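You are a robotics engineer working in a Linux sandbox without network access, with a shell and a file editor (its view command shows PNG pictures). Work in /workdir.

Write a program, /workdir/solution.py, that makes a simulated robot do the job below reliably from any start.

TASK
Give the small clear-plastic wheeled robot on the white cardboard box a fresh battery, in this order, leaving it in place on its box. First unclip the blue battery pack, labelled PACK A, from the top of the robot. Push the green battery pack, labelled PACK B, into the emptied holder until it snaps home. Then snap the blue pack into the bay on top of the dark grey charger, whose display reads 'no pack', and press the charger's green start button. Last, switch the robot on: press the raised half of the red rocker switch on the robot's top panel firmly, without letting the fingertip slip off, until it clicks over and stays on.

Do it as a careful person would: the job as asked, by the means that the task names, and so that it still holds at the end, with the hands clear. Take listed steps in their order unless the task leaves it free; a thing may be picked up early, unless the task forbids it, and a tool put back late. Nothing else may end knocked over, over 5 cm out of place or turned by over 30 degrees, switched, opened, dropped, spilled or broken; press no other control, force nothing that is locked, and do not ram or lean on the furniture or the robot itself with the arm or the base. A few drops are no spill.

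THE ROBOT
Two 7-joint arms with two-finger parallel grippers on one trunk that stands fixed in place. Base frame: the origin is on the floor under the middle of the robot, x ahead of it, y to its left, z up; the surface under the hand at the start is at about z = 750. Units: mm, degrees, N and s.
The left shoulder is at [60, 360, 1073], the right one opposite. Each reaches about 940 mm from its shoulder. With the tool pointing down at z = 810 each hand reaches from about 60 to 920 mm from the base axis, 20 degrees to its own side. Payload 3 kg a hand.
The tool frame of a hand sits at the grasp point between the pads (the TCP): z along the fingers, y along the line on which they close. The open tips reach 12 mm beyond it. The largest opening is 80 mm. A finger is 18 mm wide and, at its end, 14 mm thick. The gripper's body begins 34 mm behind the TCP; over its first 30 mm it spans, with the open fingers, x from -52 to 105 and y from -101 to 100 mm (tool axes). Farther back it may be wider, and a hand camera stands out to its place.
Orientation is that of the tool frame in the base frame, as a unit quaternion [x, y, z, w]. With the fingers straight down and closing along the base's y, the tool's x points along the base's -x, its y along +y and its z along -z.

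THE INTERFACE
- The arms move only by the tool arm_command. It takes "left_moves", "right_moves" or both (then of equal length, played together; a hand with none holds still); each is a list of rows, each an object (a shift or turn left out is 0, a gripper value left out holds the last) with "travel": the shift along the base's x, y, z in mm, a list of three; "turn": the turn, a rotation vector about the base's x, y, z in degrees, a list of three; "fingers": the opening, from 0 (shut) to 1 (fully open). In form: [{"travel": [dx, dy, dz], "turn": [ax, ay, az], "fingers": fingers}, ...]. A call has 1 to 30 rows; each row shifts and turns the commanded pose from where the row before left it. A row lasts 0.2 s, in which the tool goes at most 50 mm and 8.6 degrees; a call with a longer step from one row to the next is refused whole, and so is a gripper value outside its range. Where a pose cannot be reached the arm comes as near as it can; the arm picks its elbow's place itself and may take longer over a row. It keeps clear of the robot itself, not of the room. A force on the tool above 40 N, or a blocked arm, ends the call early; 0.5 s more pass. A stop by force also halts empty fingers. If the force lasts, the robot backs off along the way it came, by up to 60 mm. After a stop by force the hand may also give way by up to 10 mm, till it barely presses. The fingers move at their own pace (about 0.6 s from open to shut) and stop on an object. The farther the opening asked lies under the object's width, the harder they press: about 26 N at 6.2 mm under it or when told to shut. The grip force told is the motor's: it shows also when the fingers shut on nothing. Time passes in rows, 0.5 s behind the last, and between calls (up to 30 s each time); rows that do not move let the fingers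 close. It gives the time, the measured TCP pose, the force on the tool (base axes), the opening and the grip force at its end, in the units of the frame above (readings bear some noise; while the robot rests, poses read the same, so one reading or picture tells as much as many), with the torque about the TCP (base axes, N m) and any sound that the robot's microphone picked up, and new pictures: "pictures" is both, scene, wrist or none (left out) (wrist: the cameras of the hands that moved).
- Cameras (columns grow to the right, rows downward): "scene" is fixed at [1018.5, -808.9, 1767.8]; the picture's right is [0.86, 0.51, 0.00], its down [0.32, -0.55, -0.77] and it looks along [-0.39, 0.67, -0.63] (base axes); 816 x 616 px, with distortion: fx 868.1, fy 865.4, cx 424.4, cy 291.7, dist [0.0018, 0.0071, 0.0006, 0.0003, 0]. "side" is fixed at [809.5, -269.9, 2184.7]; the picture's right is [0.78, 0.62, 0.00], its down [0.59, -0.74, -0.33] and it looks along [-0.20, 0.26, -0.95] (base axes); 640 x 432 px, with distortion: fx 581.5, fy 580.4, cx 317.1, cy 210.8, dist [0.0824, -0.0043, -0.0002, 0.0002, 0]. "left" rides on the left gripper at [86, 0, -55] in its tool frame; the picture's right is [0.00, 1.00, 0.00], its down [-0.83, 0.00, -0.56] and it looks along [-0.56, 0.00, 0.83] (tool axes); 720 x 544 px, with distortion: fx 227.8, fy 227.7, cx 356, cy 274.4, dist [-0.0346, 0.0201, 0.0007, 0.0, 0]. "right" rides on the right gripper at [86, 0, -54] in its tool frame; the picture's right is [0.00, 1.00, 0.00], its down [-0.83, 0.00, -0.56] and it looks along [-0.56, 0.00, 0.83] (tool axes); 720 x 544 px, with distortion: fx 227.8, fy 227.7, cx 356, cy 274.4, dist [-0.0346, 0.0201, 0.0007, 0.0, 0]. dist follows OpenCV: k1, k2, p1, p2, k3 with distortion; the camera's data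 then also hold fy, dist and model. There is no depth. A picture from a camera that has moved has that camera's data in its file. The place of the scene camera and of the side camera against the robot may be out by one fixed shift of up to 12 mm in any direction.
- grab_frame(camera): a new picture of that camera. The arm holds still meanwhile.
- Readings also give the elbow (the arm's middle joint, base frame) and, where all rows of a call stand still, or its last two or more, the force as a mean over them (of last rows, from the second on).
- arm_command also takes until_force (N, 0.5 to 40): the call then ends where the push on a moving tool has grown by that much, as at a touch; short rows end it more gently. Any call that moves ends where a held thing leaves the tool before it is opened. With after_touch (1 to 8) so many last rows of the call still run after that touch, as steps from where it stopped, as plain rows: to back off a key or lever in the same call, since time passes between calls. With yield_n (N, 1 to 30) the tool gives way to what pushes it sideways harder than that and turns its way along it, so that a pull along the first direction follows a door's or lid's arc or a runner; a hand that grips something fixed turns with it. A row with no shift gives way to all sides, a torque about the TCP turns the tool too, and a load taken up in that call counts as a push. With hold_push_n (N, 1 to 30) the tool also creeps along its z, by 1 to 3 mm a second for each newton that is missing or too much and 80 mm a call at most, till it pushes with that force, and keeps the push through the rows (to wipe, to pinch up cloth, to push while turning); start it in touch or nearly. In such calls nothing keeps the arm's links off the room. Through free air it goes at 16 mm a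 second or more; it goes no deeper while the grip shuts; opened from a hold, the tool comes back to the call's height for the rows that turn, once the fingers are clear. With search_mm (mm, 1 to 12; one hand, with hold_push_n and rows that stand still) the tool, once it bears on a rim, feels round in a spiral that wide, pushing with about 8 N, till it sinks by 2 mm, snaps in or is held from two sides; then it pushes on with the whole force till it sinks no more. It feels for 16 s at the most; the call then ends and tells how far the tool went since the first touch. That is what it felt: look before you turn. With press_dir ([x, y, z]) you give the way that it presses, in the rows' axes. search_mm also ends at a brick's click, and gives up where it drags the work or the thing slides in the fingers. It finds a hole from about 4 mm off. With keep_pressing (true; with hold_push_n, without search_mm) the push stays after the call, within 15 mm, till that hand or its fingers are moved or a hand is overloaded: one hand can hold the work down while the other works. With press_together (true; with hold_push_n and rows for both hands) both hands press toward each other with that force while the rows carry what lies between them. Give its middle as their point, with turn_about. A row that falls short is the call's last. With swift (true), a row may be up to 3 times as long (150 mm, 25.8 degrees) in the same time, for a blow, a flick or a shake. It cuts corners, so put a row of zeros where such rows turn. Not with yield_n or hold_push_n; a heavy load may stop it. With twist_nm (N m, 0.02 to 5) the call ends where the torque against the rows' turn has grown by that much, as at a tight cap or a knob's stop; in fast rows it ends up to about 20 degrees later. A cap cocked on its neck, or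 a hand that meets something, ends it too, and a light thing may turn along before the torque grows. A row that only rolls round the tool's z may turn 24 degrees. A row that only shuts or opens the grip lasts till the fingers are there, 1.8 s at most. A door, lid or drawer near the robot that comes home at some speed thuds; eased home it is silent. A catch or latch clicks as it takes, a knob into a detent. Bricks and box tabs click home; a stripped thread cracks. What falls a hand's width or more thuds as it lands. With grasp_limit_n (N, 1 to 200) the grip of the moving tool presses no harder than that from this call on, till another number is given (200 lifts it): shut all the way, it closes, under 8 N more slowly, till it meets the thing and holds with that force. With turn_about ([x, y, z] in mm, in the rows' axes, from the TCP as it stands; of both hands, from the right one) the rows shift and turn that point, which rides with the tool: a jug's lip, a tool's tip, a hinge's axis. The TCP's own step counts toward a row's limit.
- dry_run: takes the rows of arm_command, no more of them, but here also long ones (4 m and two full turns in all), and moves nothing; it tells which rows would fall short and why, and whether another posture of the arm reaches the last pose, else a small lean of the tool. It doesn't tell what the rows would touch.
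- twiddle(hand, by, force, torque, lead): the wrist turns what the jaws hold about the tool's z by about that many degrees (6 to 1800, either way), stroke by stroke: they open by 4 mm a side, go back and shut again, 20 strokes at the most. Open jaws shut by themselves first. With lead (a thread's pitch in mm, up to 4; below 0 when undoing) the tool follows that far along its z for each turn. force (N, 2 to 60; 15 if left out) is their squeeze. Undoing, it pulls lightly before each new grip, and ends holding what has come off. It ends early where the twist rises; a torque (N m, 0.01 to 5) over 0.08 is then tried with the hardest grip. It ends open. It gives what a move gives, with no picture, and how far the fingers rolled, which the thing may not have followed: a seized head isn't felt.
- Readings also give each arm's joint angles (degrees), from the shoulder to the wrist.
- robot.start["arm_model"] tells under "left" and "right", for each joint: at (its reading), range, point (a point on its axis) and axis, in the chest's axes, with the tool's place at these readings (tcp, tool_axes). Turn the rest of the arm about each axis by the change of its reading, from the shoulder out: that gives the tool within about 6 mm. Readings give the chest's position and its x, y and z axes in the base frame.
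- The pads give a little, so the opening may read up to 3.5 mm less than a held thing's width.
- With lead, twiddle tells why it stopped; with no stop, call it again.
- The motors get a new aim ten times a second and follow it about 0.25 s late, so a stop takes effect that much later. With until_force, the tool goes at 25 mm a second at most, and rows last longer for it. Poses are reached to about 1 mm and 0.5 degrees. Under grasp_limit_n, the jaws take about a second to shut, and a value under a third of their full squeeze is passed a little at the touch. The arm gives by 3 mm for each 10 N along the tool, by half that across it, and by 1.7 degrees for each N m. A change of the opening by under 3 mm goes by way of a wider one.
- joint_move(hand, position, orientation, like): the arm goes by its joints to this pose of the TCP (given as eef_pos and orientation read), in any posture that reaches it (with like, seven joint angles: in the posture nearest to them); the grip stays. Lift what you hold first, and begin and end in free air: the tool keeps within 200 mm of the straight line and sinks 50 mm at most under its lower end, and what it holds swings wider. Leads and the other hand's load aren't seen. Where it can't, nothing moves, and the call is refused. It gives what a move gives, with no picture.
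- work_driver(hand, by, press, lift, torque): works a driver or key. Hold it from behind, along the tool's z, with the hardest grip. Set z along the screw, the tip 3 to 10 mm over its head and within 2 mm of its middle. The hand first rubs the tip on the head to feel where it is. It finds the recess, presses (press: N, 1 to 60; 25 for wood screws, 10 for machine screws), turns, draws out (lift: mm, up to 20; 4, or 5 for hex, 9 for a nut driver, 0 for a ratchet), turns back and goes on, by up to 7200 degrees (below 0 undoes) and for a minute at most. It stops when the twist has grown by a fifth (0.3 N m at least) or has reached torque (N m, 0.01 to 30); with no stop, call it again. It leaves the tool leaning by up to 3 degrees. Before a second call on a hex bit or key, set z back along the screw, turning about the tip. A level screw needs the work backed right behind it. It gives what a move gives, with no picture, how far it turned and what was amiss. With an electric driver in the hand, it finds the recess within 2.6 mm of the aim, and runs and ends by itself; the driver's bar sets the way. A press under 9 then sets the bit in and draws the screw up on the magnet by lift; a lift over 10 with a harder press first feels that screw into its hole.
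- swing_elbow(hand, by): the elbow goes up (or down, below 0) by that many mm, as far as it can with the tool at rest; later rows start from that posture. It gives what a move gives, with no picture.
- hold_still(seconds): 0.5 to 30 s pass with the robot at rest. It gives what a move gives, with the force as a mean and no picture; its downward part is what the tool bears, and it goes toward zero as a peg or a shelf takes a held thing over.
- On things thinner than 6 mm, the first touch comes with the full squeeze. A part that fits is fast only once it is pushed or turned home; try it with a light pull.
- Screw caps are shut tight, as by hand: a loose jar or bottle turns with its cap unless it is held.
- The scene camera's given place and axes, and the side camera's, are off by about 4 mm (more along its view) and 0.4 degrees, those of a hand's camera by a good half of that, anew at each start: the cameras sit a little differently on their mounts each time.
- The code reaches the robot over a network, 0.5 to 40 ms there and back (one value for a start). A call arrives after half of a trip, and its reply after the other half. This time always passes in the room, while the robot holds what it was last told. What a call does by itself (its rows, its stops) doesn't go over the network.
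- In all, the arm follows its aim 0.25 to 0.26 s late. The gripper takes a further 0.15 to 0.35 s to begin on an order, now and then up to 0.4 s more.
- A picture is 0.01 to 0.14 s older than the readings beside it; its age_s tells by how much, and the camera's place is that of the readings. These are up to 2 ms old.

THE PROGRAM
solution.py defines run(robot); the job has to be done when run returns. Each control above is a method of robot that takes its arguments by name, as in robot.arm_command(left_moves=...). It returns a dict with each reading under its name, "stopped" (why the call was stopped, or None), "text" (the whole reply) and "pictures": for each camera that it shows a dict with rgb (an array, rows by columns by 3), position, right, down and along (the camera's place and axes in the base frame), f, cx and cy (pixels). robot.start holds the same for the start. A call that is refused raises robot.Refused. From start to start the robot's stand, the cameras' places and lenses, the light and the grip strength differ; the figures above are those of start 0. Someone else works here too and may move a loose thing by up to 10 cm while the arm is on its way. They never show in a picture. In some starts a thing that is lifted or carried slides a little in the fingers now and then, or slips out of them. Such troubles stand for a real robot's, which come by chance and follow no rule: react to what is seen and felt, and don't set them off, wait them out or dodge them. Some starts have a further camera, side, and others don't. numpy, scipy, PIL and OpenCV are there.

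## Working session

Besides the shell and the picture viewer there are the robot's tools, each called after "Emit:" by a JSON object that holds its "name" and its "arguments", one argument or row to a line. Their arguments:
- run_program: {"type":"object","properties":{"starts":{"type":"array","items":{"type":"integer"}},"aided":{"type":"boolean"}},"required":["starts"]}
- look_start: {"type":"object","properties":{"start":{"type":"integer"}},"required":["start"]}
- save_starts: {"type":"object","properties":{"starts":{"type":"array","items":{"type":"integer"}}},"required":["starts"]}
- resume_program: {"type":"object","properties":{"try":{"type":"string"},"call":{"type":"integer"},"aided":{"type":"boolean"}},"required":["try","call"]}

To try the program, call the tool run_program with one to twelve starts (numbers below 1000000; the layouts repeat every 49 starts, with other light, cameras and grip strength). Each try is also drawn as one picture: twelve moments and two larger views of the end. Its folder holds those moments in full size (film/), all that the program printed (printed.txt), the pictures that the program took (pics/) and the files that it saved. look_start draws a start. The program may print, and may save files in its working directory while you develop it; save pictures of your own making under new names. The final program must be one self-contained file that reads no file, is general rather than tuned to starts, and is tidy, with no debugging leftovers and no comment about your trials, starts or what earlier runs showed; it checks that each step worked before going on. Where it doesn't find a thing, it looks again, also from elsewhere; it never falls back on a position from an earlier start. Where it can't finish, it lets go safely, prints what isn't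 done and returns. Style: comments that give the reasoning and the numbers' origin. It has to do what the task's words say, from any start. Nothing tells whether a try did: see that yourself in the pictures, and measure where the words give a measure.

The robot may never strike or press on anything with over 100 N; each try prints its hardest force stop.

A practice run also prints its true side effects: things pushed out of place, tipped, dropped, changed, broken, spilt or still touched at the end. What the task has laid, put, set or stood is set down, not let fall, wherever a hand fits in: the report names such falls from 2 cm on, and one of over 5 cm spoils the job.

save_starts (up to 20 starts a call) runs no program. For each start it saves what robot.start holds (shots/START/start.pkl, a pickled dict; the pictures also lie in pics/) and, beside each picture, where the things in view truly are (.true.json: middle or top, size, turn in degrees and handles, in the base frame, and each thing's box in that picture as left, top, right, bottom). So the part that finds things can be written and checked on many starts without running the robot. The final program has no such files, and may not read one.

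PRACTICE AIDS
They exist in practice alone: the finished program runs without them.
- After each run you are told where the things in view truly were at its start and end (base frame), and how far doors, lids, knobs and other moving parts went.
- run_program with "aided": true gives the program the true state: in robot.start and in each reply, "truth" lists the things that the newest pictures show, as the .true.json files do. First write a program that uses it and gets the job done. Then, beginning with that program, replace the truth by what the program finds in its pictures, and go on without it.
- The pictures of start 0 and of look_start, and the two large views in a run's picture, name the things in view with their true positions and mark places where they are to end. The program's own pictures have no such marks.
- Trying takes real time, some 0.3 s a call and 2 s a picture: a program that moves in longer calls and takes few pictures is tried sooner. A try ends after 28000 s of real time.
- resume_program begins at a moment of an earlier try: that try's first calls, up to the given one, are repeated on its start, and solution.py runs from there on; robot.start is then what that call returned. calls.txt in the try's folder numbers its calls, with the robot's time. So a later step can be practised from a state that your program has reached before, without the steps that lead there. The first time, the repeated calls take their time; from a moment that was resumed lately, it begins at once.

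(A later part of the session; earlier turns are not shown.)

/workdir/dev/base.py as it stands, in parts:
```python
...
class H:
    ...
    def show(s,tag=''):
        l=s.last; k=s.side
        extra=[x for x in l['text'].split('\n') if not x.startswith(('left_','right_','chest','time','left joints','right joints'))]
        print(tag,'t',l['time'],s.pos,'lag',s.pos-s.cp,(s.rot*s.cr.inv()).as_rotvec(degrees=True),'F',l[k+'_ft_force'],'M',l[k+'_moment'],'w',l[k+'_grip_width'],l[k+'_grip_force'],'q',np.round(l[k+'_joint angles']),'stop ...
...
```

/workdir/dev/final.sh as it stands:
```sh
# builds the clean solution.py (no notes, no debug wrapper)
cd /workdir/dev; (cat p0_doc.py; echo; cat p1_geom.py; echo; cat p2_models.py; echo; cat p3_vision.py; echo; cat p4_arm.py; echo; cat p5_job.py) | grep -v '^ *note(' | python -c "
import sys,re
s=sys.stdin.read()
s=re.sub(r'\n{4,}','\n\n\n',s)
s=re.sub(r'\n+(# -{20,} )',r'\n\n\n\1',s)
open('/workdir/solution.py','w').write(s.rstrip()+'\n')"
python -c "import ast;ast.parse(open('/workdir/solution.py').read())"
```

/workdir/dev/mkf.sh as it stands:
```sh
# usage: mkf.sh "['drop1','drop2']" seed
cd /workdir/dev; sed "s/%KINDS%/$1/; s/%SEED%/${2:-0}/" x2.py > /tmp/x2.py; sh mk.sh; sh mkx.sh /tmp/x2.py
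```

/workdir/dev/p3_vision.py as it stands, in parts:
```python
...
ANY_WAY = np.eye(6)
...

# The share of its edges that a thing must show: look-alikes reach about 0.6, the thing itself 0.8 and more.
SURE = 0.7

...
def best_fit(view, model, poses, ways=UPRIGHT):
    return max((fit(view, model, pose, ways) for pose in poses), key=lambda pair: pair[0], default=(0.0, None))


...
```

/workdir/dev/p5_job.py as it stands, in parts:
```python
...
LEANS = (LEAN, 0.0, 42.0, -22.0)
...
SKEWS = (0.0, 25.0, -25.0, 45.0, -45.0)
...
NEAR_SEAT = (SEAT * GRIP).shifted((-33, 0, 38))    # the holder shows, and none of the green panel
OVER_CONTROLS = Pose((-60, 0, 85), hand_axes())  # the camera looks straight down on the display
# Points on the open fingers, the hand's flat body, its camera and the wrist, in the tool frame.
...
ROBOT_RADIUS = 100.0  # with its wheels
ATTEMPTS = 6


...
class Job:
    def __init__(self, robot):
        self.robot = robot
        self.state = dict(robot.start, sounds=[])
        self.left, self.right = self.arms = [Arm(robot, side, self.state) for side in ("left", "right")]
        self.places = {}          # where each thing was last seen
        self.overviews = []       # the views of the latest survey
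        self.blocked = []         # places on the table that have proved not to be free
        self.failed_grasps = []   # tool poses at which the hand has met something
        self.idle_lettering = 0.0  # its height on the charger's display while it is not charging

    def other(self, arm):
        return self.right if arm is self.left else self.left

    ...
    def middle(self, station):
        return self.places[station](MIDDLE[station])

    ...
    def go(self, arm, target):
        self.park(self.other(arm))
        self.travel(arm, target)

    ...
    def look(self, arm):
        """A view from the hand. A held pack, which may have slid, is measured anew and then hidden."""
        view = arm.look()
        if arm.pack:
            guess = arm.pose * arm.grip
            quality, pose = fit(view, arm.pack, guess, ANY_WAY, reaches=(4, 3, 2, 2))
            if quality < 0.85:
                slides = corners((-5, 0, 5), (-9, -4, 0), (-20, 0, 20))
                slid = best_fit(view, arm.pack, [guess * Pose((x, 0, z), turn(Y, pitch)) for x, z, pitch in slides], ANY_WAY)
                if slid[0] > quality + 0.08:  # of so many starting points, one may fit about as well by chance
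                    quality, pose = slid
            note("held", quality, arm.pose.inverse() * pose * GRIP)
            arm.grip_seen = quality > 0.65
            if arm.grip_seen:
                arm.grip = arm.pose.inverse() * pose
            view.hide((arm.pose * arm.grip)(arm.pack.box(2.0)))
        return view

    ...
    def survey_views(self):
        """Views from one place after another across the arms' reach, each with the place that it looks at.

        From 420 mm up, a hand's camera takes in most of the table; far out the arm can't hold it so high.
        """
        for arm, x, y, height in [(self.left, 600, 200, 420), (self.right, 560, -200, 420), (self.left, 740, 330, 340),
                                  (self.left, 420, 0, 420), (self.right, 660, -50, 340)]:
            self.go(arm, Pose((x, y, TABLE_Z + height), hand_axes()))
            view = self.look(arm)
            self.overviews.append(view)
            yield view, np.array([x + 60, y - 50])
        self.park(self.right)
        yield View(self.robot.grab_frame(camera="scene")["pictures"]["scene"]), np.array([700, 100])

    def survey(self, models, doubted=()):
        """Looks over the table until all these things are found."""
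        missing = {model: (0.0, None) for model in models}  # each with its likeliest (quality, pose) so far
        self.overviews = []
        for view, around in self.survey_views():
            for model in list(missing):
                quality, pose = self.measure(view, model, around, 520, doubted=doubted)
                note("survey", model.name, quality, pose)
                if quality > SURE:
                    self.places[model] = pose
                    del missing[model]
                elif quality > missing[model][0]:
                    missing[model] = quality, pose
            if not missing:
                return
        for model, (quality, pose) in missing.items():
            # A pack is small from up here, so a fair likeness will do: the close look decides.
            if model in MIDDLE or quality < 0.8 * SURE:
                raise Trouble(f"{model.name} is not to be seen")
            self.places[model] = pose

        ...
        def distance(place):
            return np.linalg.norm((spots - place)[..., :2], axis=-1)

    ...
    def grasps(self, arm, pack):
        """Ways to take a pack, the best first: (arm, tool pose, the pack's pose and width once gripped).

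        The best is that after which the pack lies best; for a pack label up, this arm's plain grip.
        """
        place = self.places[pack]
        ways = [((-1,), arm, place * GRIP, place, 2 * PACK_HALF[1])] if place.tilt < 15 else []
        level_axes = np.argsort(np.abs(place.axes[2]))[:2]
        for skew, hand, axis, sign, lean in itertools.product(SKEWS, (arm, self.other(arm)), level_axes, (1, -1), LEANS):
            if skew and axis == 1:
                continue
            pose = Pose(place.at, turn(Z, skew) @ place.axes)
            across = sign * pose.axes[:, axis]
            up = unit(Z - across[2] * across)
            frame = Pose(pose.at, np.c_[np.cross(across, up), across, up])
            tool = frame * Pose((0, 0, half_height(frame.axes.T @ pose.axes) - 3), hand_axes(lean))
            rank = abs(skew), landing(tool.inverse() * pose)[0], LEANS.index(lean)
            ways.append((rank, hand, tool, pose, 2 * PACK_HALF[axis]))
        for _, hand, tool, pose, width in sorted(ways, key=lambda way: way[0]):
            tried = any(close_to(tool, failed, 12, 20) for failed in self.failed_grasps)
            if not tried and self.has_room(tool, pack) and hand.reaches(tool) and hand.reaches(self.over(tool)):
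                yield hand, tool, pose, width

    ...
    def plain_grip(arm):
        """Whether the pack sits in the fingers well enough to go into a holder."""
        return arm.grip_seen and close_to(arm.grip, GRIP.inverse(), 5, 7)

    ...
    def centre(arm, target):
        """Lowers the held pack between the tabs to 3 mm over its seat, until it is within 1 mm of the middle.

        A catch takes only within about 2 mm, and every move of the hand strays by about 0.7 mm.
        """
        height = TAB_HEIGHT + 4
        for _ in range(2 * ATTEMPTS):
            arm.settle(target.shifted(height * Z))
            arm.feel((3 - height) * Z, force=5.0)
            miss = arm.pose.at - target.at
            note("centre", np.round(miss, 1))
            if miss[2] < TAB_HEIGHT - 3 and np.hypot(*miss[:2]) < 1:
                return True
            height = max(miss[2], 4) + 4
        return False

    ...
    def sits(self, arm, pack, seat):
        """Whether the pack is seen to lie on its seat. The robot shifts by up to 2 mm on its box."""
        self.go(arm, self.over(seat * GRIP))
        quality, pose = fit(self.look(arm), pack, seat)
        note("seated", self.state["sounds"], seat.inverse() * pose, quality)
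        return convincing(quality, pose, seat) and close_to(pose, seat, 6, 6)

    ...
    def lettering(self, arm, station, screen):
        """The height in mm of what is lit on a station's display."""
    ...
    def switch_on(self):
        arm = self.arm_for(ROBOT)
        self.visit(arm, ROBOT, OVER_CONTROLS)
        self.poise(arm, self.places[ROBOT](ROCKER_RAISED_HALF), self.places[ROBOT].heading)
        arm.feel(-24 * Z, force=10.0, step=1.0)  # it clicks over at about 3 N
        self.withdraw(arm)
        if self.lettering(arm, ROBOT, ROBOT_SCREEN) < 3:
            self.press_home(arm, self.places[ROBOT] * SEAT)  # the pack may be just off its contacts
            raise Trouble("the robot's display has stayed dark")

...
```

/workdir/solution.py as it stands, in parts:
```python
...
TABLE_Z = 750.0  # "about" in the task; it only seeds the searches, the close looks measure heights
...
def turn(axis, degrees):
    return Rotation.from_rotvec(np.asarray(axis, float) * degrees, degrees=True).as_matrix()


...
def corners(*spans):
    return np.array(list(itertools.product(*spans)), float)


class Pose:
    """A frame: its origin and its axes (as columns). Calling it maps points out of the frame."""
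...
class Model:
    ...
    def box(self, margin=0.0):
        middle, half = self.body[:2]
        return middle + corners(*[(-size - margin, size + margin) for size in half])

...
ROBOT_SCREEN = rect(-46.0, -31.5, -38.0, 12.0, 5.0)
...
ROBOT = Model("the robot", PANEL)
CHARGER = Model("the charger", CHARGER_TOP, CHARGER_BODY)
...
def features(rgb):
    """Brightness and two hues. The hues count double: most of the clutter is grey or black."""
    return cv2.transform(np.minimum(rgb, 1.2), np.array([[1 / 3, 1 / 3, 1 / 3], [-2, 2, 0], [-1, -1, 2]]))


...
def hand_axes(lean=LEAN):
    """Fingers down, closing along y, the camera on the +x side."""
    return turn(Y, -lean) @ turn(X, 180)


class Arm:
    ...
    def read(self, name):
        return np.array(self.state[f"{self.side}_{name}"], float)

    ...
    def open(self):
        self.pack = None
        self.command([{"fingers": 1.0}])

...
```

```bash
cd /workdir/dev; python - <<'E'
def edit(f,pairs):
    s=open(f).read()
    for a,b in pairs:
        assert s.count(a)==1,(f,s.count(a),a)
        s=s.replace(a,b)
    open(f,'w').write(s)
edit('p3_vision.py',[
('''# The share of its edges that a thing must show: look-alikes reach about 0.6, the thing itself 0.8 and more.
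''','''# The share of its edges that a thing must show. Glare, or a ground of its own colour, takes up to
# a quarter of them; a look-alike has about half of them.
''')])
edit('p5_job.py',[
('''        self.places = {}          # where each thing was last seen
        self.overviews = []       # the views of the latest survey
        self.blocked = []         # places on the table that have proved not to be free
        self.failed_grasps = []   # tool poses at which the hand has met something
''','''        self.places = {}           # where each thing was last seen
        self.overviews = []        # the views of the latest survey
        self.blocked = []          # places on the table that have proved not to be free
        self.failed_grasps = []    # tool poses at which the hand has met something
'''),
('''OVER_CONTROLS = Pose((-60, 0, 85), hand_axes())  # the''','''OVER_CONTROLS = Pose((-60, 0, 85), hand_axes())    # the'''),
('''ATTEMPTS = 6
''','''ATTEMPTS = 6  # of a look, a grasp or a step; a pack that has fallen can need four grasps to be right again
'''),
('''            if quality < 0.85:
                slides = corners((-5, 0, 5), (-9, -4, 0), (-20, 0, 20))
                slid = best_fit(view, arm.pack, [guess * Pose((x, 0, z), turn(Y, pitch)) for x, z, pitch in slides], ANY_WAY)
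''','''            if quality < 0.85:  # between the pads it can only slide along them and swing about their line
                slides = [guess * Pose((x, 0, z), turn(Y, pitch))
                          for x, z, pitch in corners((-5, 0, 5), (-9, -4, 0), (-20, 0, 20))]
                slid = best_fit(view, arm.pack, slides, ANY_WAY)
'''),
('''        for arm, x, y, height in [(self.left, 600, 200, 420), (self.right, 560, -200, 420), (self.left, 740, 330, 340),
                                  (self.left, 420, 0, 420), (self.right, 660, -50, 340)]:
            self.go(arm, Pose((x, y, TABLE_Z + height), hand_axes()))
            view = self.look(arm)
            self.overviews.append(view)
''','''        lookouts = [(self.left, 600, 200, 420), (self.right, 560, -200, 420), (self.left, 740, 330, 340),
                    (self.left, 420, 0, 420), (self.right, 660, -50, 340)]
        for number, (arm, x, y, height) in enumerate(lookouts):
            self.go(arm, Pose((x, y, TABLE_Z + height), hand_axes()))
            view = self.look(arm)
            self.overviews[number:] = [view]
'''),
('''  # each with its likeliest (quality, pose) so far
        self.overviews = []
''','''  # each with its likeliest (quality, pose) so far
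'''),
('''        level_axes = np.argsort(np.abs(place.axes[2]))[:2]
        for skew, hand, axis, sign, lean in itertools.product(SKEWS, (arm, self.other(arm)), level_axes, (1, -1), LEANS):
            if skew and axis == 1:
''','''        hands, level_axes = (arm, self.other(arm)), np.argsort(np.abs(place.axes[2]))[:2]
        for skew, hand, axis, sign, lean in itertools.product(SKEWS, hands, level_axes, (1, -1), LEANS):
            if skew and axis == 1:  # lengthwise it only just fits between the fingers
'''),
('''        A catch takes only within about 2 mm, and every move of the hand strays by about 0.7 mm.
''','''        A catch takes only within about 2 mm, and each move of the hand ends up to 1 mm off its aim.
'''),
('''        """Whether the pack is seen to lie on its seat. The robot shifts by up to 2 mm on its box."""
''','''        """Whether the pack is seen to lie on its seat; one that rides on a tab is 9 degrees aslant."""
'''),
('''        if self.lettering(arm, ROBOT, ROBOT_SCREEN) < 3:
''','''        if self.lettering(arm, ROBOT, ROBOT_SCREEN) < 3:  # half of what the lit display shows
'''),
('''        """Whether the pack sits in the fingers well enough to go into a holder."""
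''','''        """Whether the pack sits in the fingers so nearly as planned that the hand can make up for the rest."""
'''),
])
E
sh final.sh; awk 'length>120{print FILENAME":"FNR": "length": "$0}' ../solution.py; sed -n '/def approach/,$p' ../solution.py | sed -n 1,60p
```

```text
../solution.py:858: 121:         for place, keep in [(self.middle(ROBOT), 230), (self.middle(CHARGER), 170)] + [(place, 130) for place in others]:
    def approach(self, model, stance):
        """Goes to stance(the thing's pose), an (arm, tool pose), until the thing is seen to be there.

        It may have been moved by 100 mm, so each look searches 140 mm round its last place.
        """
        doubted = []
        for attempt in range(ATTEMPTS):
            guess = self.places[model]
            arm, target = stance(guess)
            self.go(arm, target)
            view = self.look(arm)
            quality, pose = self.measure(view, model, guess.at, 140, [guess])
            if not convincing(quality, pose, guess):
                doubted += [guess.at] if attempt else []
                self.survey([model], doubted)
                continue
            self.places[model] = pose
            if gap(pose, guess)[0] < 15 and (gap(pose, guess)[1] < 10 or pose.tilt > 10):
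                return view
        raise Trouble(f"{model.name} does not show clearly")

    def visit(self, arm, station, stance):
        """Approaches a tool pose given in the station's frame."""
        return self.approach(station, lambda pose: (arm, pose * stance))

    def locate(self, arm, pack):
        """Approaches a pack from above, if possible as this arm would take it."""
        def stance(pose):
            for hand, heading in itertools.product((arm, self.other(arm)), (pose.heading * (pose.tilt < 15), 0)):
                target = self.over(Pose(pose.at, turn(Z, heading)) * GRIP)
                if hand.reaches(target):
                    return hand, target
            raise Trouble(f"{pack.name} is out of reach")

        self.approach(pack, stance)
        return self.places[pack]

    def free_spots(self, pack):
        """Places on the bare table that both hands reach, the roomy ones between robot and charger first."""
        between = (self.places[ROBOT].at + self.places[CHARGER].at) / 2
        plane, pixel = Pose((560, between[1], self.table)), 4.0
        bare = False
        for view in self.overviews:
            rgb, seen = view.rectify(plane, 320, 320, pixel)
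            bare = bare | seen & (np.linalg.norm(features(rgb)[..., 1:], axis=-1) < 0.35) & (rgb.mean(-1) > 0.72)
        room = pixel * cv2.distanceTransform(np.pad(bare, 1).astype(np.uint8), cv2.DIST_L2, 5)[1:-1, 1:-1]
        rows, columns = np.indices(room.shape)
        spots = plane(pixel * np.stack([columns - columns.mean(), rows - rows.mean(), 0 * rows], -1))

        def distance(place):
            return np.linalg.norm((spots - place)[..., :2], axis=-1)

        # The hand is 200 mm wide, and the robot's clear plates and white box look like the table.
        others = [self.places[model].at for model in (PACK_A, PACK_B) if model is not pack] + self.blocked
        for place, keep in [(self.middle(ROBOT), 230), (self.middle(CHARGER), 170)] + [(place, 130) for place in others]:
            room[distance(place) < keep] = 0
        worth = np.where(room > 45, np.minimum(room, 100) - 0.15 * distance(between), -np.inf)
        while np.isfinite(worth.max()):
            spot = spots[np.unravel_index(np.argmax(worth), worth.shape)]
            worth[distance(spot) < 40] = -np.inf
```

```bash
cd /workdir/dev; python - <<'E'
s=open('p5_job.py').read()
a='''        for place, keep in [(self.middle(ROBOT), 230), (self.middle(CHARGER), 170)] + [(place, 130) for place in others]:
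            room[distance(place) < keep] = 0
'''
b='''        for place, keep in [(self.middle(ROBOT), 230), (self.middle(CHARGER), 170), *((at, 130) for at in others)]:
            room[distance(place) < keep] = 0
        # 45 mm is half the pack's diagonal and a little; over 100 mm, half the hand, more room is no gain.
'''
assert s.count(a)==1; s=s.replace(a,b)
a='''            bare = bare | seen & (np.linalg.norm(features(rgb)[..., 1:], axis=-1) < 0.35) & (rgb.mean(-1) > 0.72)
'''
b='''            grey = np.linalg.norm(features(rgb)[..., 1:], axis=-1) < 0.35
            bare = bare | seen & grey & (rgb.mean(-1) > 0.72)  # as bright as the table, be it in shadow
'''
assert s.count(a)==1; s=s.replace(a,b)
open('p5_job.py','w').write(s)
E
sh final.sh; cp ../solution.py /workdir/dev/final_candidate.py; sh mkf.sh "['drop1','drop3','drop1','drop3','move180','slide2']" 2; python - <<'E'
import ast;ast.parse(open('/workdir/solution.py').read());print('ok')
E
```

```text
ok
```

Emit:
{"name": "run_program", "arguments": {
  "starts": [11,12,13,14,15,16],
  "aided": true
}}

```text
start 11: the program ran to its end; ended at 250 s after 174 calls; force stops 0; side effects: none; picture: runs/036_start11/film.png
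truly, at the start (base frame, mm): wheeled chassis middle [881.0, 238.0, 857.0], turned -90.0 degrees; pack charger middle [662.0, -250.0, 774.0], turned -90.0 degrees; charger start button middle [633.0, -289.0, 785.0], slid to -0.0 (shut 0.0, open 2.0); chassis power switch middle [858.0, 266.0, 924.0], turned to -12.0 degrees (shut -12.0, open 12.0)
truly, at the end (base frame, mm): wheeled chassis middle [883.0, 238.0, 857.0], turned -90.0 degrees; pack charger middle [661.0, -250.0, 774.0], turned -90.0 degrees; charger start button middle [632.0, -289.0, 785.0], slid to -0.0 (shut 0.0, open 2.0); chassis power switch middle [860.0, 266.0, 924.0], turned to 12.0 degrees (shut -12.0, open 12.0); blue spare wheel middle [610.0, 365.0, 758.0], turned -90.0 degrees; board on its block middle [610.0, -440.0, 757.0], turned -90.0 degrees; motor lead middle [591.0, -343.0, 751.0], turned -65.0 degrees; white spare wheel middle [635.0, 440.0, 758.0], turned -90.0 degrees; orange ball middle [625.0, 230.0, 785.0], turned -90.0 degrees; battery pack middle [686.0, -250.0, 800.0], turned -90.0 degrees; soldering iron middle [701.0, -580.0, 791.0], turned 0.0 degrees; pack charger plug middle [790.0, -410.0, 835.0], turned -90.0 degrees; parts dish middle [625.0, 230.0, 767.0], turned -90.0 degrees
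truly, parts that move: charger start button slides from 0 (shut) to 2 (open) mm: -0 at the start, -0 to 2 on the way, -0 at the end; chassis power switch turns from -12 (shut) to 12 (open) degrees: -12 at the start, -12 to 12 on the way, 12 at the end; speed dial turns from 0 (shut) to 270 (open) degrees: 0 at the start, 0 to 0 on the way, 0 at the end; kick button slides from 0 (shut) to 2 (open) mm: -0 at the start, -0 to -0 on the way, -0 at the end; roller button slides from 0 (shut) to 2 (open) mm: -0 at the start, -0 to -0 on the way, -0 at the end; zero button slides from 0 (shut) to 2 (open) mm: -0 at the start, -0 to -0 on the way, -0 at the end; wooden gear turns from 0 (shut) to 360 (open) degrees: 0 at the start, 0 to 0 on the way, 0 at the end; dribbler roller turns from 0 (shut) to 360 (open) degrees: -0 at the start, -0 to -0 on the way, -0 at the end
FAULT drop3
Trouble: pack A is not between the fingers.
Done: pack B is in the robot, pack A is charging and the robot is on.

start 12: the program ran to its end; ended at 257 s after 164 calls; force stops 0; side effects: none; picture: runs/036_start12/film.png
truly, at the start (base frame, mm): wheeled chassis middle [881.0, 288.0, 857.0], turned -90.0 degrees; pack charger middle [662.0, -200.0, 774.0], turned -90.0 degrees; charger start button middle [633.0, -239.0, 785.0], slid to -0.0 (shut 0.0, open 2.0); chassis power switch middle [858.0, 316.0, 924.0], turned to -12.0 degrees (shut -12.0, open 12.0); spare battery pack middle [625.0, -65.0, 763.0], turned -66.0 degrees; pack charger plug middle [790.0, -360.0, 835.0], turned -90.0 degrees; motor lead middle [591.0, -293.0, 751.0], turned -65.0 degrees
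truly, at the end (base frame, mm): wheeled chassis middle [882.0, 287.0, 857.0], turned -90.0 degrees; pack charger middle [662.0, -200.0, 774.0], turned -90.0 degrees; charger start button middle [633.0, -239.0, 785.0], slid to -0.0 (shut 0.0, open 2.0); chassis power switch middle [859.0, 316.0, 924.0], turned to 12.0 degrees (shut -12.0, open 12.0); blue spare wheel middle [610.0, 415.0, 758.0], turned -90.0 degrees; board on its block middle [610.0, -390.0, 757.0], turned -90.0 degrees; orange ball middle [625.0, 280.0, 785.0], turned -90.0 degrees; motor lead middle [591.0, -293.0, 751.0], turned -65.0 degrees; white spare wheel middle [635.0, 490.0, 758.0], turned -90.0 degrees; soldering iron middle [701.0, -530.0, 791.0], turned 0.0 degrees; parts dish middle [625.0, 280.0, 767.0], turned -90.0 degrees; pack charger plug middle [790.0, -360.0, 835.0], turned -90.0 degrees; soldering switch middle [630.0, -698.0, 829.0], turned to -12.0 degrees (shut -12.0, open 12.0)
truly, parts that move: charger start button slides from 0 (shut) to 2 (open) mm: -0 at the start, -0 to 2 on the way, -0 at the end; chassis power switch turns from -12 (shut) to 12 (open) degrees: -12 at the start, -12 to 12 on the way, 12 at the end; soldering switch turns from -12 (shut) to 12 (open) degrees: -12 at the start, -12 to -12 on the way, -12 at the end; speed dial turns from 0 (shut) to 270 (open) degrees: 0 at the start, 0 to 0 on the way, 0 at the end; kick button slides from 0 (shut) to 2 (open) mm: -0 at the start, -0 to -0 on the way, -0 at the end; roller button slides from 0 (shut) to 2 (open) mm: -0 at the start, -0 to -0 on the way, -0 at the end; zero button slides from 0 (shut) to 2 (open) mm: -0 at the start, -0 to -0 on the way, -0 at the end; dribbler roller turns from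 0 (shut) to 360 (open) degrees: -0 at the start, -0 to -0 on the way, -0 at the end
FAULT move180
Done: pack B is in the robot, pack A is charging and the robot is on.

start 13: the program ran to its end; ended at 239 s after 161 calls; force stops 0; side effects: none; picture: runs/036_start13/film.png
truly, at the start (base frame, mm): wheeled chassis middle [831.0, 338.0, 857.0], turned -90.0 degrees; pack charger middle [613.0, -150.0, 774.0], turned -90.0 degrees; charger start button middle [583.0, -189.0, 785.0], slid to -0.0 (shut 0.0, open 2.0); chassis power switch middle [808.0, 366.0, 924.0], turned to -12.0 degrees (shut -12.0, open 12.0)
truly, at the end (base frame, mm): wheeled chassis middle [832.0, 338.0, 857.0], turned -90.0 degrees; pack charger middle [611.0, -150.0, 774.0], turned -90.0 degrees; charger start button middle [582.0, -189.0, 785.0], slid to -0.0 (shut 0.0, open 2.0); chassis power switch middle [808.0, 366.0, 924.0], turned to 12.0 degrees (shut -12.0, open 12.0); orange ball middle [575.0, 330.0, 785.0], turned -90.0 degrees; soldering iron middle [652.0, -480.0, 791.0], turned 0.0 degrees; blue spare wheel middle [560.0, 465.0, 758.0], turned -90.0 degrees; board on its block middle [560.0, -340.0, 757.0], turned -90.0 degrees; parts dish middle [575.0, 330.0, 767.0], turned -90.0 degrees; soldering switch middle [580.0, -648.0, 829.0], turned to -12.0 degrees (shut -12.0, open 12.0); white spare wheel middle [585.0, 540.0, 758.0], turned -90.0 degrees; roller button middle [805.0, 346.0, 922.0], slid to -0.0 (shut 0.0, open 2.0); pack charger plug middle [740.0, -310.0, 835.0], turned -90.0 degrees; motor lead middle [541.0, -243.0, 751.0], turned -65.0 degrees; wheel brush middle [570.0, 225.0, 767.0], turned -10.0 degrees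; kick button middle [805.0, 326.0, 922.0], slid to -0.0 (shut 0.0, open 2.0)
truly, parts that move: charger start button slides from 0 (shut) to 2 (open) mm: -0 at the start, -0 to 2 on the way, -0 at the end; chassis power switch turns from -12 (shut) to 12 (open) degrees: -12 at the start, -12 to 12 on the way, 12 at the end; soldering switch turns from -12 (shut) to 12 (open) degrees: -12 at the start, -12 to -12 on the way, -12 at the end; heat dial turns from 0 (shut) to 270 (open) degrees: 135 at the start, 135 to 135 on the way, 135 at the end; speed dial turns from 0 (shut) to 270 (open) degrees: 0 at the start, 0 to 0 on the way, 0 at the end; kick button slides from 0 (shut) to 2 (open) mm: -0 at the start, -0 to -0 on the way, -0 at the end; roller button slides from 0 (shut) to 2 (open) mm: -0 at the start, -0 to -0 on the way, -0 at the end; zero button slides from 0 (shut) to 2 (open) mm: -0 at the start, -0 to -0 on the way, -0 at the end
FAULT drop1
Trouble: pack A is not between the fingers.
Done: pack B is in the robot, pack A is charging and the robot is on.

start 14: the program ran to its end; ended at 534 s after 452 calls; force stops 0; side effects: none; picture: runs/036_start14/film.png
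truly, at the start (base frame, mm): wheeled chassis middle [831.0, 288.0, 857.0], turned -90.0 degrees; pack charger middle [612.0, -200.0, 774.0], turned -90.0 degrees; charger start button middle [583.0, -239.0, 785.0], slid to -0.0 (shut 0.0, open 2.0); chassis power switch middle [808.0, 316.0, 924.0], turned to -12.0 degrees (shut -12.0, open 12.0); speed dial middle [807.0, 250.0, 928.0], turned to 0.0 degrees (shut 0.0, open 270.0); kick button middle [804.0, 276.0, 922.0], slid to -0.0 (shut 0.0, open 2.0); roller button middle [804.0, 296.0, 922.0], slid to -0.0 (shut 0.0, open 2.0); zero button middle [836.0, 312.0, 922.0], slid to -0.0 (shut 0.0, open 2.0); battery pack middle [874.0, 282.0, 930.0], turned -90.0 degrees; orange ball middle [575.0, 280.0, 785.0], turned -90.0 degrees; wooden gear middle [758.0, 331.0, 837.0], turned to 0.0 degrees (shut 0.0, open 360.0); dribbler roller middle [760.0, 279.0, 828.0], turned to -0.0 degrees (shut 0.0, open 360.0); wheel brush middle [570.0, 175.0, 767.0], turned -10.0 degrees; parts dish middle [575.0, 280.0, 767.0], turned -90.0 degrees; kicker plate middle [774.0, 280.0, 802.0], slid to -0.0 (shut 0.0, open 12.0); second spoked wheel middle [788.0, 194.0, 806.0], turned to -0.0 degrees (shut 0.0, open 360.0)
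truly, at the end (base frame, mm): wheeled chassis middle [832.0, 287.0, 857.0], turned -90.0 degrees; pack charger middle [612.0, -201.0, 774.0], turned -90.0 degrees; charger start button middle [583.0, -239.0, 785.0], slid to -0.0 (shut 0.0, open 2.0); chassis power switch middle [809.0, 315.0, 924.0], turned to 12.0 degrees (shut -12.0, open 12.0); blue spare wheel middle [560.0, 415.0, 758.0], turned -90.0 degrees; orange ball middle [575.0, 280.0, 785.0], turned -90.0 degrees; board on its block middle [560.0, -390.0, 757.0], turned -90.0 degrees; soldering iron middle [651.0, -530.0, 791.0], turned 0.0 degrees; white spare wheel middle [585.0, 490.0, 758.0], turned -90.0 degrees; motor lead middle [541.0, -293.0, 751.0], turned -65.0 degrees; parts dish middle [575.0, 280.0, 767.0], turned -90.0 degrees; pack charger plug middle [740.0, -360.0, 835.0], turned -90.0 degrees; roller button middle [805.0, 295.0, 922.0], slid to -0.0 (shut 0.0, open 2.0); wooden gear middle [759.0, 331.0, 838.0], turned to 0.0 degrees (shut 0.0, open 360.0); soldering switch middle [580.0, -698.0, 829.0], turned to -12.0 degrees (shut -12.0, open 12.0); battery pack middle [637.0, -201.0, 800.0], turned -90.0 degrees
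truly, parts that move: charger start button slides from 0 (shut) to 2 (open) mm: -0 at the start, -0 to 2 on the way, -0 at the end; chassis power switch turns from -12 (shut) to 12 (open) degrees: -12 at the start, -12 to 12 on the way, 12 at the end; speed dial turns from 0 (shut) to 270 (open) degrees: 0 at the start, 0 to 0 on the way, 0 at the end; kick button slides from 0 (shut) to 2 (open) mm: -0 at the start, -0 to -0 on the way, -0 at the end; roller button slides from 0 (shut) to 2 (open) mm: -0 at the start, -0 to -0 on the way, -0 at the end; zero button slides from 0 (shut) to 2 (open) mm: -0 at the start, -0 to -0 on the way, -0 at the end; wooden gear turns from 0 (shut) to 360 (open) degrees: 0 at the start, 0 to 0 on the way, 0 at the end; dribbler roller turns from 0 (shut) to 360 (open) degrees: -0 at the start, -0 to -0 on the way, -0 at the end
FAULT drop3
Trouble: pack A is not between the fingers.
Done: pack B is in the robot, pack A is charging and the robot is on.

start 15: the program ran to its end; ended at 259 s after 219 calls; force stops 0; side effects: none; picture: runs/036_start15/film.png
truly, at the start (base frame, mm): wheeled chassis middle [781.0, 288.0, 857.0], turned -90.0 degrees; pack charger middle [563.0, -200.0, 774.0], turned -90.0 degrees; charger start button middle [533.0, -239.0, 785.0], slid to -0.0 (shut 0.0, open 2.0); chassis power switch middle [758.0, 316.0, 924.0], turned to -12.0 degrees (shut -12.0, open 12.0); roller button middle [754.0, 296.0, 922.0], slid to -0.0 (shut 0.0, open 2.0); kick button middle [754.0, 276.0, 922.0], slid to -0.0 (shut 0.0, open 2.0); speed dial middle [757.0, 250.0, 928.0], turned to 0.0 degrees (shut 0.0, open 270.0); zero button middle [786.0, 312.0, 922.0], slid to -0.0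 (shut 0.0, open 2.0); battery pack middle [824.0, 282.0, 930.0], turned -90.0 degrees; wooden gear middle [708.0, 331.0, 837.0], turned to 0.0 degrees (shut 0.0, open 360.0); dribbler roller middle [710.0, 280.0, 828.0], turned to -0.0 degrees (shut 0.0, open 360.0); spoked wheel middle [729.0, 361.0, 806.0], turned to 0.0 degrees (shut 0.0, open 360.0); orange ball middle [525.0, 280.0, 785.0], turned -90.0 degrees
truly, at the end (base frame, mm): wheeled chassis middle [782.0, 288.0, 857.0], turned -91.0 degrees; pack charger middle [562.0, -200.0, 774.0], turned -90.0 degrees; charger start button middle [532.0, -239.0, 785.0], slid to -0.0 (shut 0.0, open 2.0); chassis power switch middle [759.0, 316.0, 924.0], turned to 12.0 degrees (shut -12.0, open 12.0); blue spare wheel middle [510.0, 415.0, 758.0], turned -90.0 degrees; orange ball middle [525.0, 280.0, 785.0], turned -90.0 degrees; board on its block middle [510.0, -390.0, 757.0], turned -90.0 degrees; soldering iron middle [602.0, -530.0, 791.0], turned 0.0 degrees; pack charger plug middle [690.0, -360.0, 835.0], turned -90.0 degrees; white spare wheel middle [535.0, 490.0, 758.0], turned -90.0 degrees; roller button middle [755.0, 296.0, 922.0], slid to -0.0 (shut 0.0, open 2.0); kick button middle [754.0, 276.0, 922.0], slid to -0.0 (shut 0.0, open 2.0); parts dish middle [525.0, 280.0, 767.0], turned -90.0 degrees; motor lead middle [491.0, -293.0, 751.0], turned -65.0 degrees; wooden gear middle [708.0, 332.0, 837.0], turned to 0.0 degrees (shut 0.0, open 360.0); speed dial middle [757.0, 250.0, 928.0], turned to 0.0 degrees (shut 0.0, open 270.0)
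truly, parts that move: charger start button slides from 0 (shut) to 2 (open) mm: -0 at the start, -0 to 2 on the way, -0 at the end; chassis power switch turns from -12 (shut) to 12 (open) degrees: -12 at the start, -12 to 12 on the way, 12 at the end; roller button slides from 0 (shut) to 2 (open) mm: -0 at the start, -0 to -0 on the way, -0 at the end; kick button slides from 0 (shut) to 2 (open) mm: -0 at the start, -0 to -0 on the way, -0 at the end; speed dial turns from 0 (shut) to 270 (open) degrees: 0 at the start, 0 to 0 on the way, 0 at the end; zero button slides from 0 (shut) to 2 (open) mm: -0 at the start, -0 to -0 on the way, -0 at the end; wooden gear turns from 0 (shut) to 360 (open) degrees: 0 at the start, 0 to 0 on the way, 0 at the end; dribbler roller turns from 0 (shut) to 360 (open) degrees: -0 at the start, -0 to -0 on the way, -0 at the end
FAULT drop1
Trouble: pack A is not between the fingers.
Done: pack B is in the robot, pack A is charging and the robot is on.

start 16: the program ran to its end; ended at 267 s after 188 calls; force stops 2, the hardest at 40 N; side effects: none; picture: runs/036_start16/film.png
truly, at the start (base frame, mm): wheeled chassis middle [881.0, 238.0, 857.0], turned -90.0 degrees; pack charger middle [662.0, -250.0, 774.0], turned -90.0 degrees; charger start button middle [633.0, -289.0, 785.0], slid to -0.0 (shut 0.0, open 2.0); chassis power switch middle [858.0, 266.0, 924.0], turned to -12.0 degrees (shut -12.0, open 12.0)
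truly, at the end (base frame, mm): wheeled chassis middle [882.0, 238.0, 857.0], turned -90.0 degrees; pack charger middle [662.0, -250.0, 774.0], turned -90.0 degrees; charger start button middle [633.0, -289.0, 785.0], slid to -0.0 (shut 0.0, open 2.0); chassis power switch middle [859.0, 266.0, 924.0], turned to -12.0 degrees (shut -12.0, open 12.0); board on its block middle [610.0, -440.0, 757.0], turned -90.0 degrees; blue spare wheel middle [610.0, 365.0, 758.0], turned -90.0 degrees; motor lead middle [591.0, -343.0, 751.0], turned -65.0 degrees; white spare wheel middle [635.0, 440.0, 758.0], turned -90.0 degrees; orange ball middle [625.0, 230.0, 785.0], turned -90.0 degrees; soldering iron middle [701.0, -580.0, 791.0], turned 0.0 degrees; pack charger plug middle [790.0, -410.0, 835.0], turned -90.0 degrees; parts dish middle [625.0, 230.0, 767.0], turned -90.0 degrees
truly, parts that move: charger start button slides from 0 (shut) to 2 (open) mm: -0 at the start, -0 to -0 on the way, -0 at the end; chassis power switch turns from -12 (shut) to 12 (open) degrees: -12 at the start, -12 to -12 on the way, -12 at the end; speed dial turns from 0 (shut) to 270 (open) degrees: 0 at the start, 0 to 0.2 on the way, 0.2 at the end; kick button slides from 0 (shut) to 2 (open) mm: -0 at the start, -0 to -0 on the way, -0 at the end; roller button slides from 0 (shut) to 2 (open) mm: -0 at the start, -0 to -0 on the way, -0 at the end; zero button slides from 0 (shut) to 2 (open) mm: -0 at the start, -0 to -0 on the way, -0 at the end; wooden gear turns from 0 (shut) to 360 (open) degrees: 0 at the start, 0 to 0 on the way, 0 at the end; dribbler roller turns from 0 (shut) to 360 (open) degrees: -0 at the start, -0 to -0 on the way, -0 at the end
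FAULT drop1
Trouble: pack A is not between the fingers.
Trouble: the right hand has fallen short.
Trouble: the right hand has fallen short.
Trouble: the right hand has fallen short.
Trouble: the right hand has fallen short.
Trouble: the right hand has fallen short.
Trouble: the right hand has fallen short.
Trouble: the right hand has fallen short.
Trouble: stopped in row 5 (right hand): the force on the tool passed its limit at 40 N (the readings are from after the stop); the commanded pose is now the measured one.
Trouble: stopped in row 3 (right hand): the force on the tool passed its limit at 40 N (the readings are from after the stop); the commanded pose is now the measured one.
Not done: snapping pack A into the charger; starting the charger; switching the robot on; taking the hands clear.
```

```bash
cd /workdir; ls; ls dev; wc -l dev/p*.py; ls runs | tail -20
```

```text
dev
pics
runs
shots
solution.py
start0
ba.py
base.py
cal.py
dbg.py
ends.py
final.sh
final_candidate.py
lg.py
mk.sh
mkf.sh
mkx.sh
p0.py
p0_doc.py
p1_geom.py
p2_models.py
p3_vision.py
p4_arm.py
p5_job.py
p9_debug.py
rp.py
seeing.py
sm.sh
sol.py
t1.py
t10.py
t11.py
t12.py
t13.py
t14.py
t15.py
t16.py
t17.py
t18.py
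t19.py
t2.py
t20.py
t21.py
t22.py
t23.py
t24.py
t25.py
t3.py
t4.py
t5.py
t6.py
t7.py
t8.py
t9.py
vis.py
x1.py
x2.py
x3.py
x4.py
x5.py
   60 dev/p0.py
    8 dev/p0_doc.py
   60 dev/p1_geom.py
  170 dev/p2_models.py
  227 dev/p3_vision.py
  161 dev/p4_arm.py
  558 dev/p5_job.py
   50 dev/p9_debug.py
 1294 total
033_start7
033_start8
033_start9
034_start13002
034_start157006
034_start2001
034_start24003
034_start268007
034_start35004
034_start379008
034_start46005
034_start480009
034_start591010
035_start24003
036_start11
036_start12
036_start13
036_start14
036_start15
036_start16
```

```bash
cd /workdir; cat dev/p4_arm.py
```

```text
# ---------------------------------------------------------------------------------------- arms

class Trouble(Exception):
    """Something has not gone as it should; the step is begun again from a fresh look."""


class Knock(Trouble):
    """The arm has met something in what was taken for free air."""


# The fingers lean outward. That is what lets the left arm reach the robot at the far side of the
# table, and it turns the hand's camera (34 degrees off the fingers) almost straight down.
LEAN = 26.0


def hand_axes(lean=LEAN):
    """Fingers down, closing along y, the camera on the +x side."""
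    return turn(Y, -lean) @ turn(X, 180)


class Arm:
    """One arm with its hand and camera. Both arms share the newest reading, in the dict state."""

    def __init__(self, robot, side, state):
        self.robot, self.side, self.state = robot, side, state
        self.pack = None   # what the hand holds,
        self.grip = None   # its pose in the tool frame,
        self.width = None  # its width between the fingers,
        self.grip_seen = False  # and whether the last look has confirmed that pose
        self.mount = None  # the camera's place from the TCP, in the camera's axes
        self.mount_quality = 0.0
        model = robot.start["arm_model"][side]
        self.shoulder = np.add(model["point"][0], state["chest position"])
        self.wrist_middle = np.mean(model["range"][6])
        self.wrist_sense = -np.sign(np.dot(model["axis"][6], model["tool_axes"][2]))

    def read(self, name):
        return np.array(self.state[f"{self.side}_{name}"], float)

    @property
    def pose(self):
        return Pose(self.read("eef_pos"), Rotation.from_quat(self.read("orientation")).as_matrix())

    def command(self, rows, **options):
        """Plays the rows and returns why they were stopped, or None."""
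        for first in range(0, len(rows), 30):
            try:
                reply = self.robot.arm_command(**{f"{self.side}_moves": rows[first:first + 30]}, **options)
            except self.robot.Refused as refusal:
                # The arm may have moved all the same, so the readings are taken afresh.
                reply = dict(self.robot.hold_still(seconds=0.5), stopped=str(refusal))
            self.state.update(reply)
            for line in reply["text"].splitlines():
                if line.startswith("heard"):
                    self.state["sounds"] += re.findall(r"[a-z]+", line)[1:]
            if reply["stopped"]:
                return reply["stopped"]
        return None

    def line(self, target, step=50.0, spin=25.0):
        """Poses on the straight way to target, turning the way that spares the last joint."""
        start = self.pose
        swing = np.diff([np.degrees(np.arctan2(*(pose.at - self.shoulder)[1::-1])) for pose in (start, target)])[0]
        wrist = self.read("joint angles")[6]
        neutral = swing + self.wrist_sense * (self.wrist_middle - wrist)
        yaw = neutral + (target.heading - start.heading - neutral + 180) % 360 - 180
        rest = turn_between(turn(Z, yaw) @ start.axes, target.axes)
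        count = int(max(np.linalg.norm(target.at - start.at) / step, (abs(yaw) + np.linalg.norm(rest)) / spin)) + 1
        return [Pose(start.at + share * (target.at - start.at), turn(rest, share) @ turn(Z, share * yaw) @ start.axes)
                for share in np.linspace(0, 1, count + 1)]

    @staticmethod
    def rows(poses, step=np.inf, spin=np.inf):
        rows = []
        for start, end in zip(poses, poses[1:]):
            shift, rotation = end.at - start.at, turn_between(start.axes, end.axes)
            count = int(max(np.linalg.norm(shift) / step, np.linalg.norm(rotation) / spin)) + 1
            rows += [{"travel": list(shift / count), "turn": list(rotation / count)}] * count
        return rows

    def reaches(self, target):
        rows = self.rows(self.line(target, step=150.0, spin=60.0))
        text = self.robot.dry_run(**{f"{self.side}_moves": rows})["text"]
        if "other arm" in text:  # which will make way; a hand that points down is 90 mm short of the full 940
            return np.linalg.norm(target.at - self.shoulder) < 850
        return "fall short" not in text

    def follow(self, poses, step=40.0):
        """Moves through free air. The rows count from the measured pose, which takes out the sag."""
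        stopped = self.command(self.rows(poses, step, spin=8.0))
        self.check_hold()
        if stopped:
            raise Knock(stopped)
        if np.linalg.norm(self.pose.at - poses[-1].at) > 12:
            raise Trouble(f"the {self.side} hand has fallen short")

    def settle(self, target):
        """Goes to a near pose, correcting until it is met within 0.4 mm and half a degree."""
        for _ in range(4):
            self.follow([self.pose, target], step=15.0)
            pose = self.pose
            if np.linalg.norm(pose.at - target.at) < 0.4 and np.linalg.norm(turn_between(pose.axes, target.axes)) < 0.5:
                return
        if np.linalg.norm(pose.at - target.at) > 2:
            raise Trouble(f"the {self.side} hand has fallen short")

    def feel(self, shift, force, step=2.0):
        """Moves slowly until the push has grown by force; tells whether it has."""
        end = self.pose.shifted(shift)
        stopped = self.command(self.rows([self.pose, end], step), until_force=force)
        if not stopped and np.linalg.norm(self.pose.at - end.at) > 2:
            # A stop takes the load off by itself; without one the arm stays sprung against the work.
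            self.command(self.rows([end, self.pose], 10.0))
        self.check_hold()
        return bool(stopped)

    def rise(self, by, step=15.0):
        self.follow([self.pose, self.pose.shifted(by * Z)], step)

    def open(self):
        self.pack = None
        self.command([{"fingers": 1.0}])

    def shut(self):
        self.command([{"fingers": 0.0}])

    def holds(self):
        """The pads give by up to 3.5 mm, and the reading bears some noise."""
        return self.pack is not None and abs(self.read("grip_width") - self.width) < 5

    def check_hold(self):
        if self.pack and not self.holds():
            raise Trouble(f"{self.pack.name} is not between the fingers")

    def calibrate(self, picture):
        """The camera sits some mm off its given place. The open fingertips in its picture tell where."""
        view, tool = View(picture), self.pose
        quality, seen = max((fit(view, Fingertips, tool.shifted(guess @ view.axes), ANY_WAY[:3], (6, 4, 2, 2))
                             for guess in corners((-4, 0, 4), (-2, 2), (-4, 4))), key=lambda pair: pair[0])
        if self.mount is None or quality > self.mount_quality:
            self.mount_quality = quality
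            self.mount = view.axes @ (view.place - (seen.at if quality > 0.7 else tool.at))

    def look(self):
        """A picture from the hand at rest, with the hand itself hidden."""
        stopped = self.command([{}], pictures="wrist")
        self.check_hold()
        if stopped:
            raise Trouble(stopped)
        picture, tool, half = self.state["pictures"][self.side], self.pose, self.read("grip_width") / 2
        if self.mount is None or (self.mount_quality < 0.95 and half > 39.5):
            self.calibrate(picture)
        view = View(picture)
        view.place = tool.at + self.mount @ view.axes
        for side in (-1, 1):
            view.hide(tool(corners((-10, 10), (side * (half - 0.5), side * (half + 15)), (-7, 10))))  # pad
            view.hide(tool(corners((-11, 11), (side * (half + 7), side * (half + 35)), (-45, -6))))   # finger
        view.clear[int(view.project(tool([25, 0, -34]))[1]):] = 0                                     # body
        return view
```

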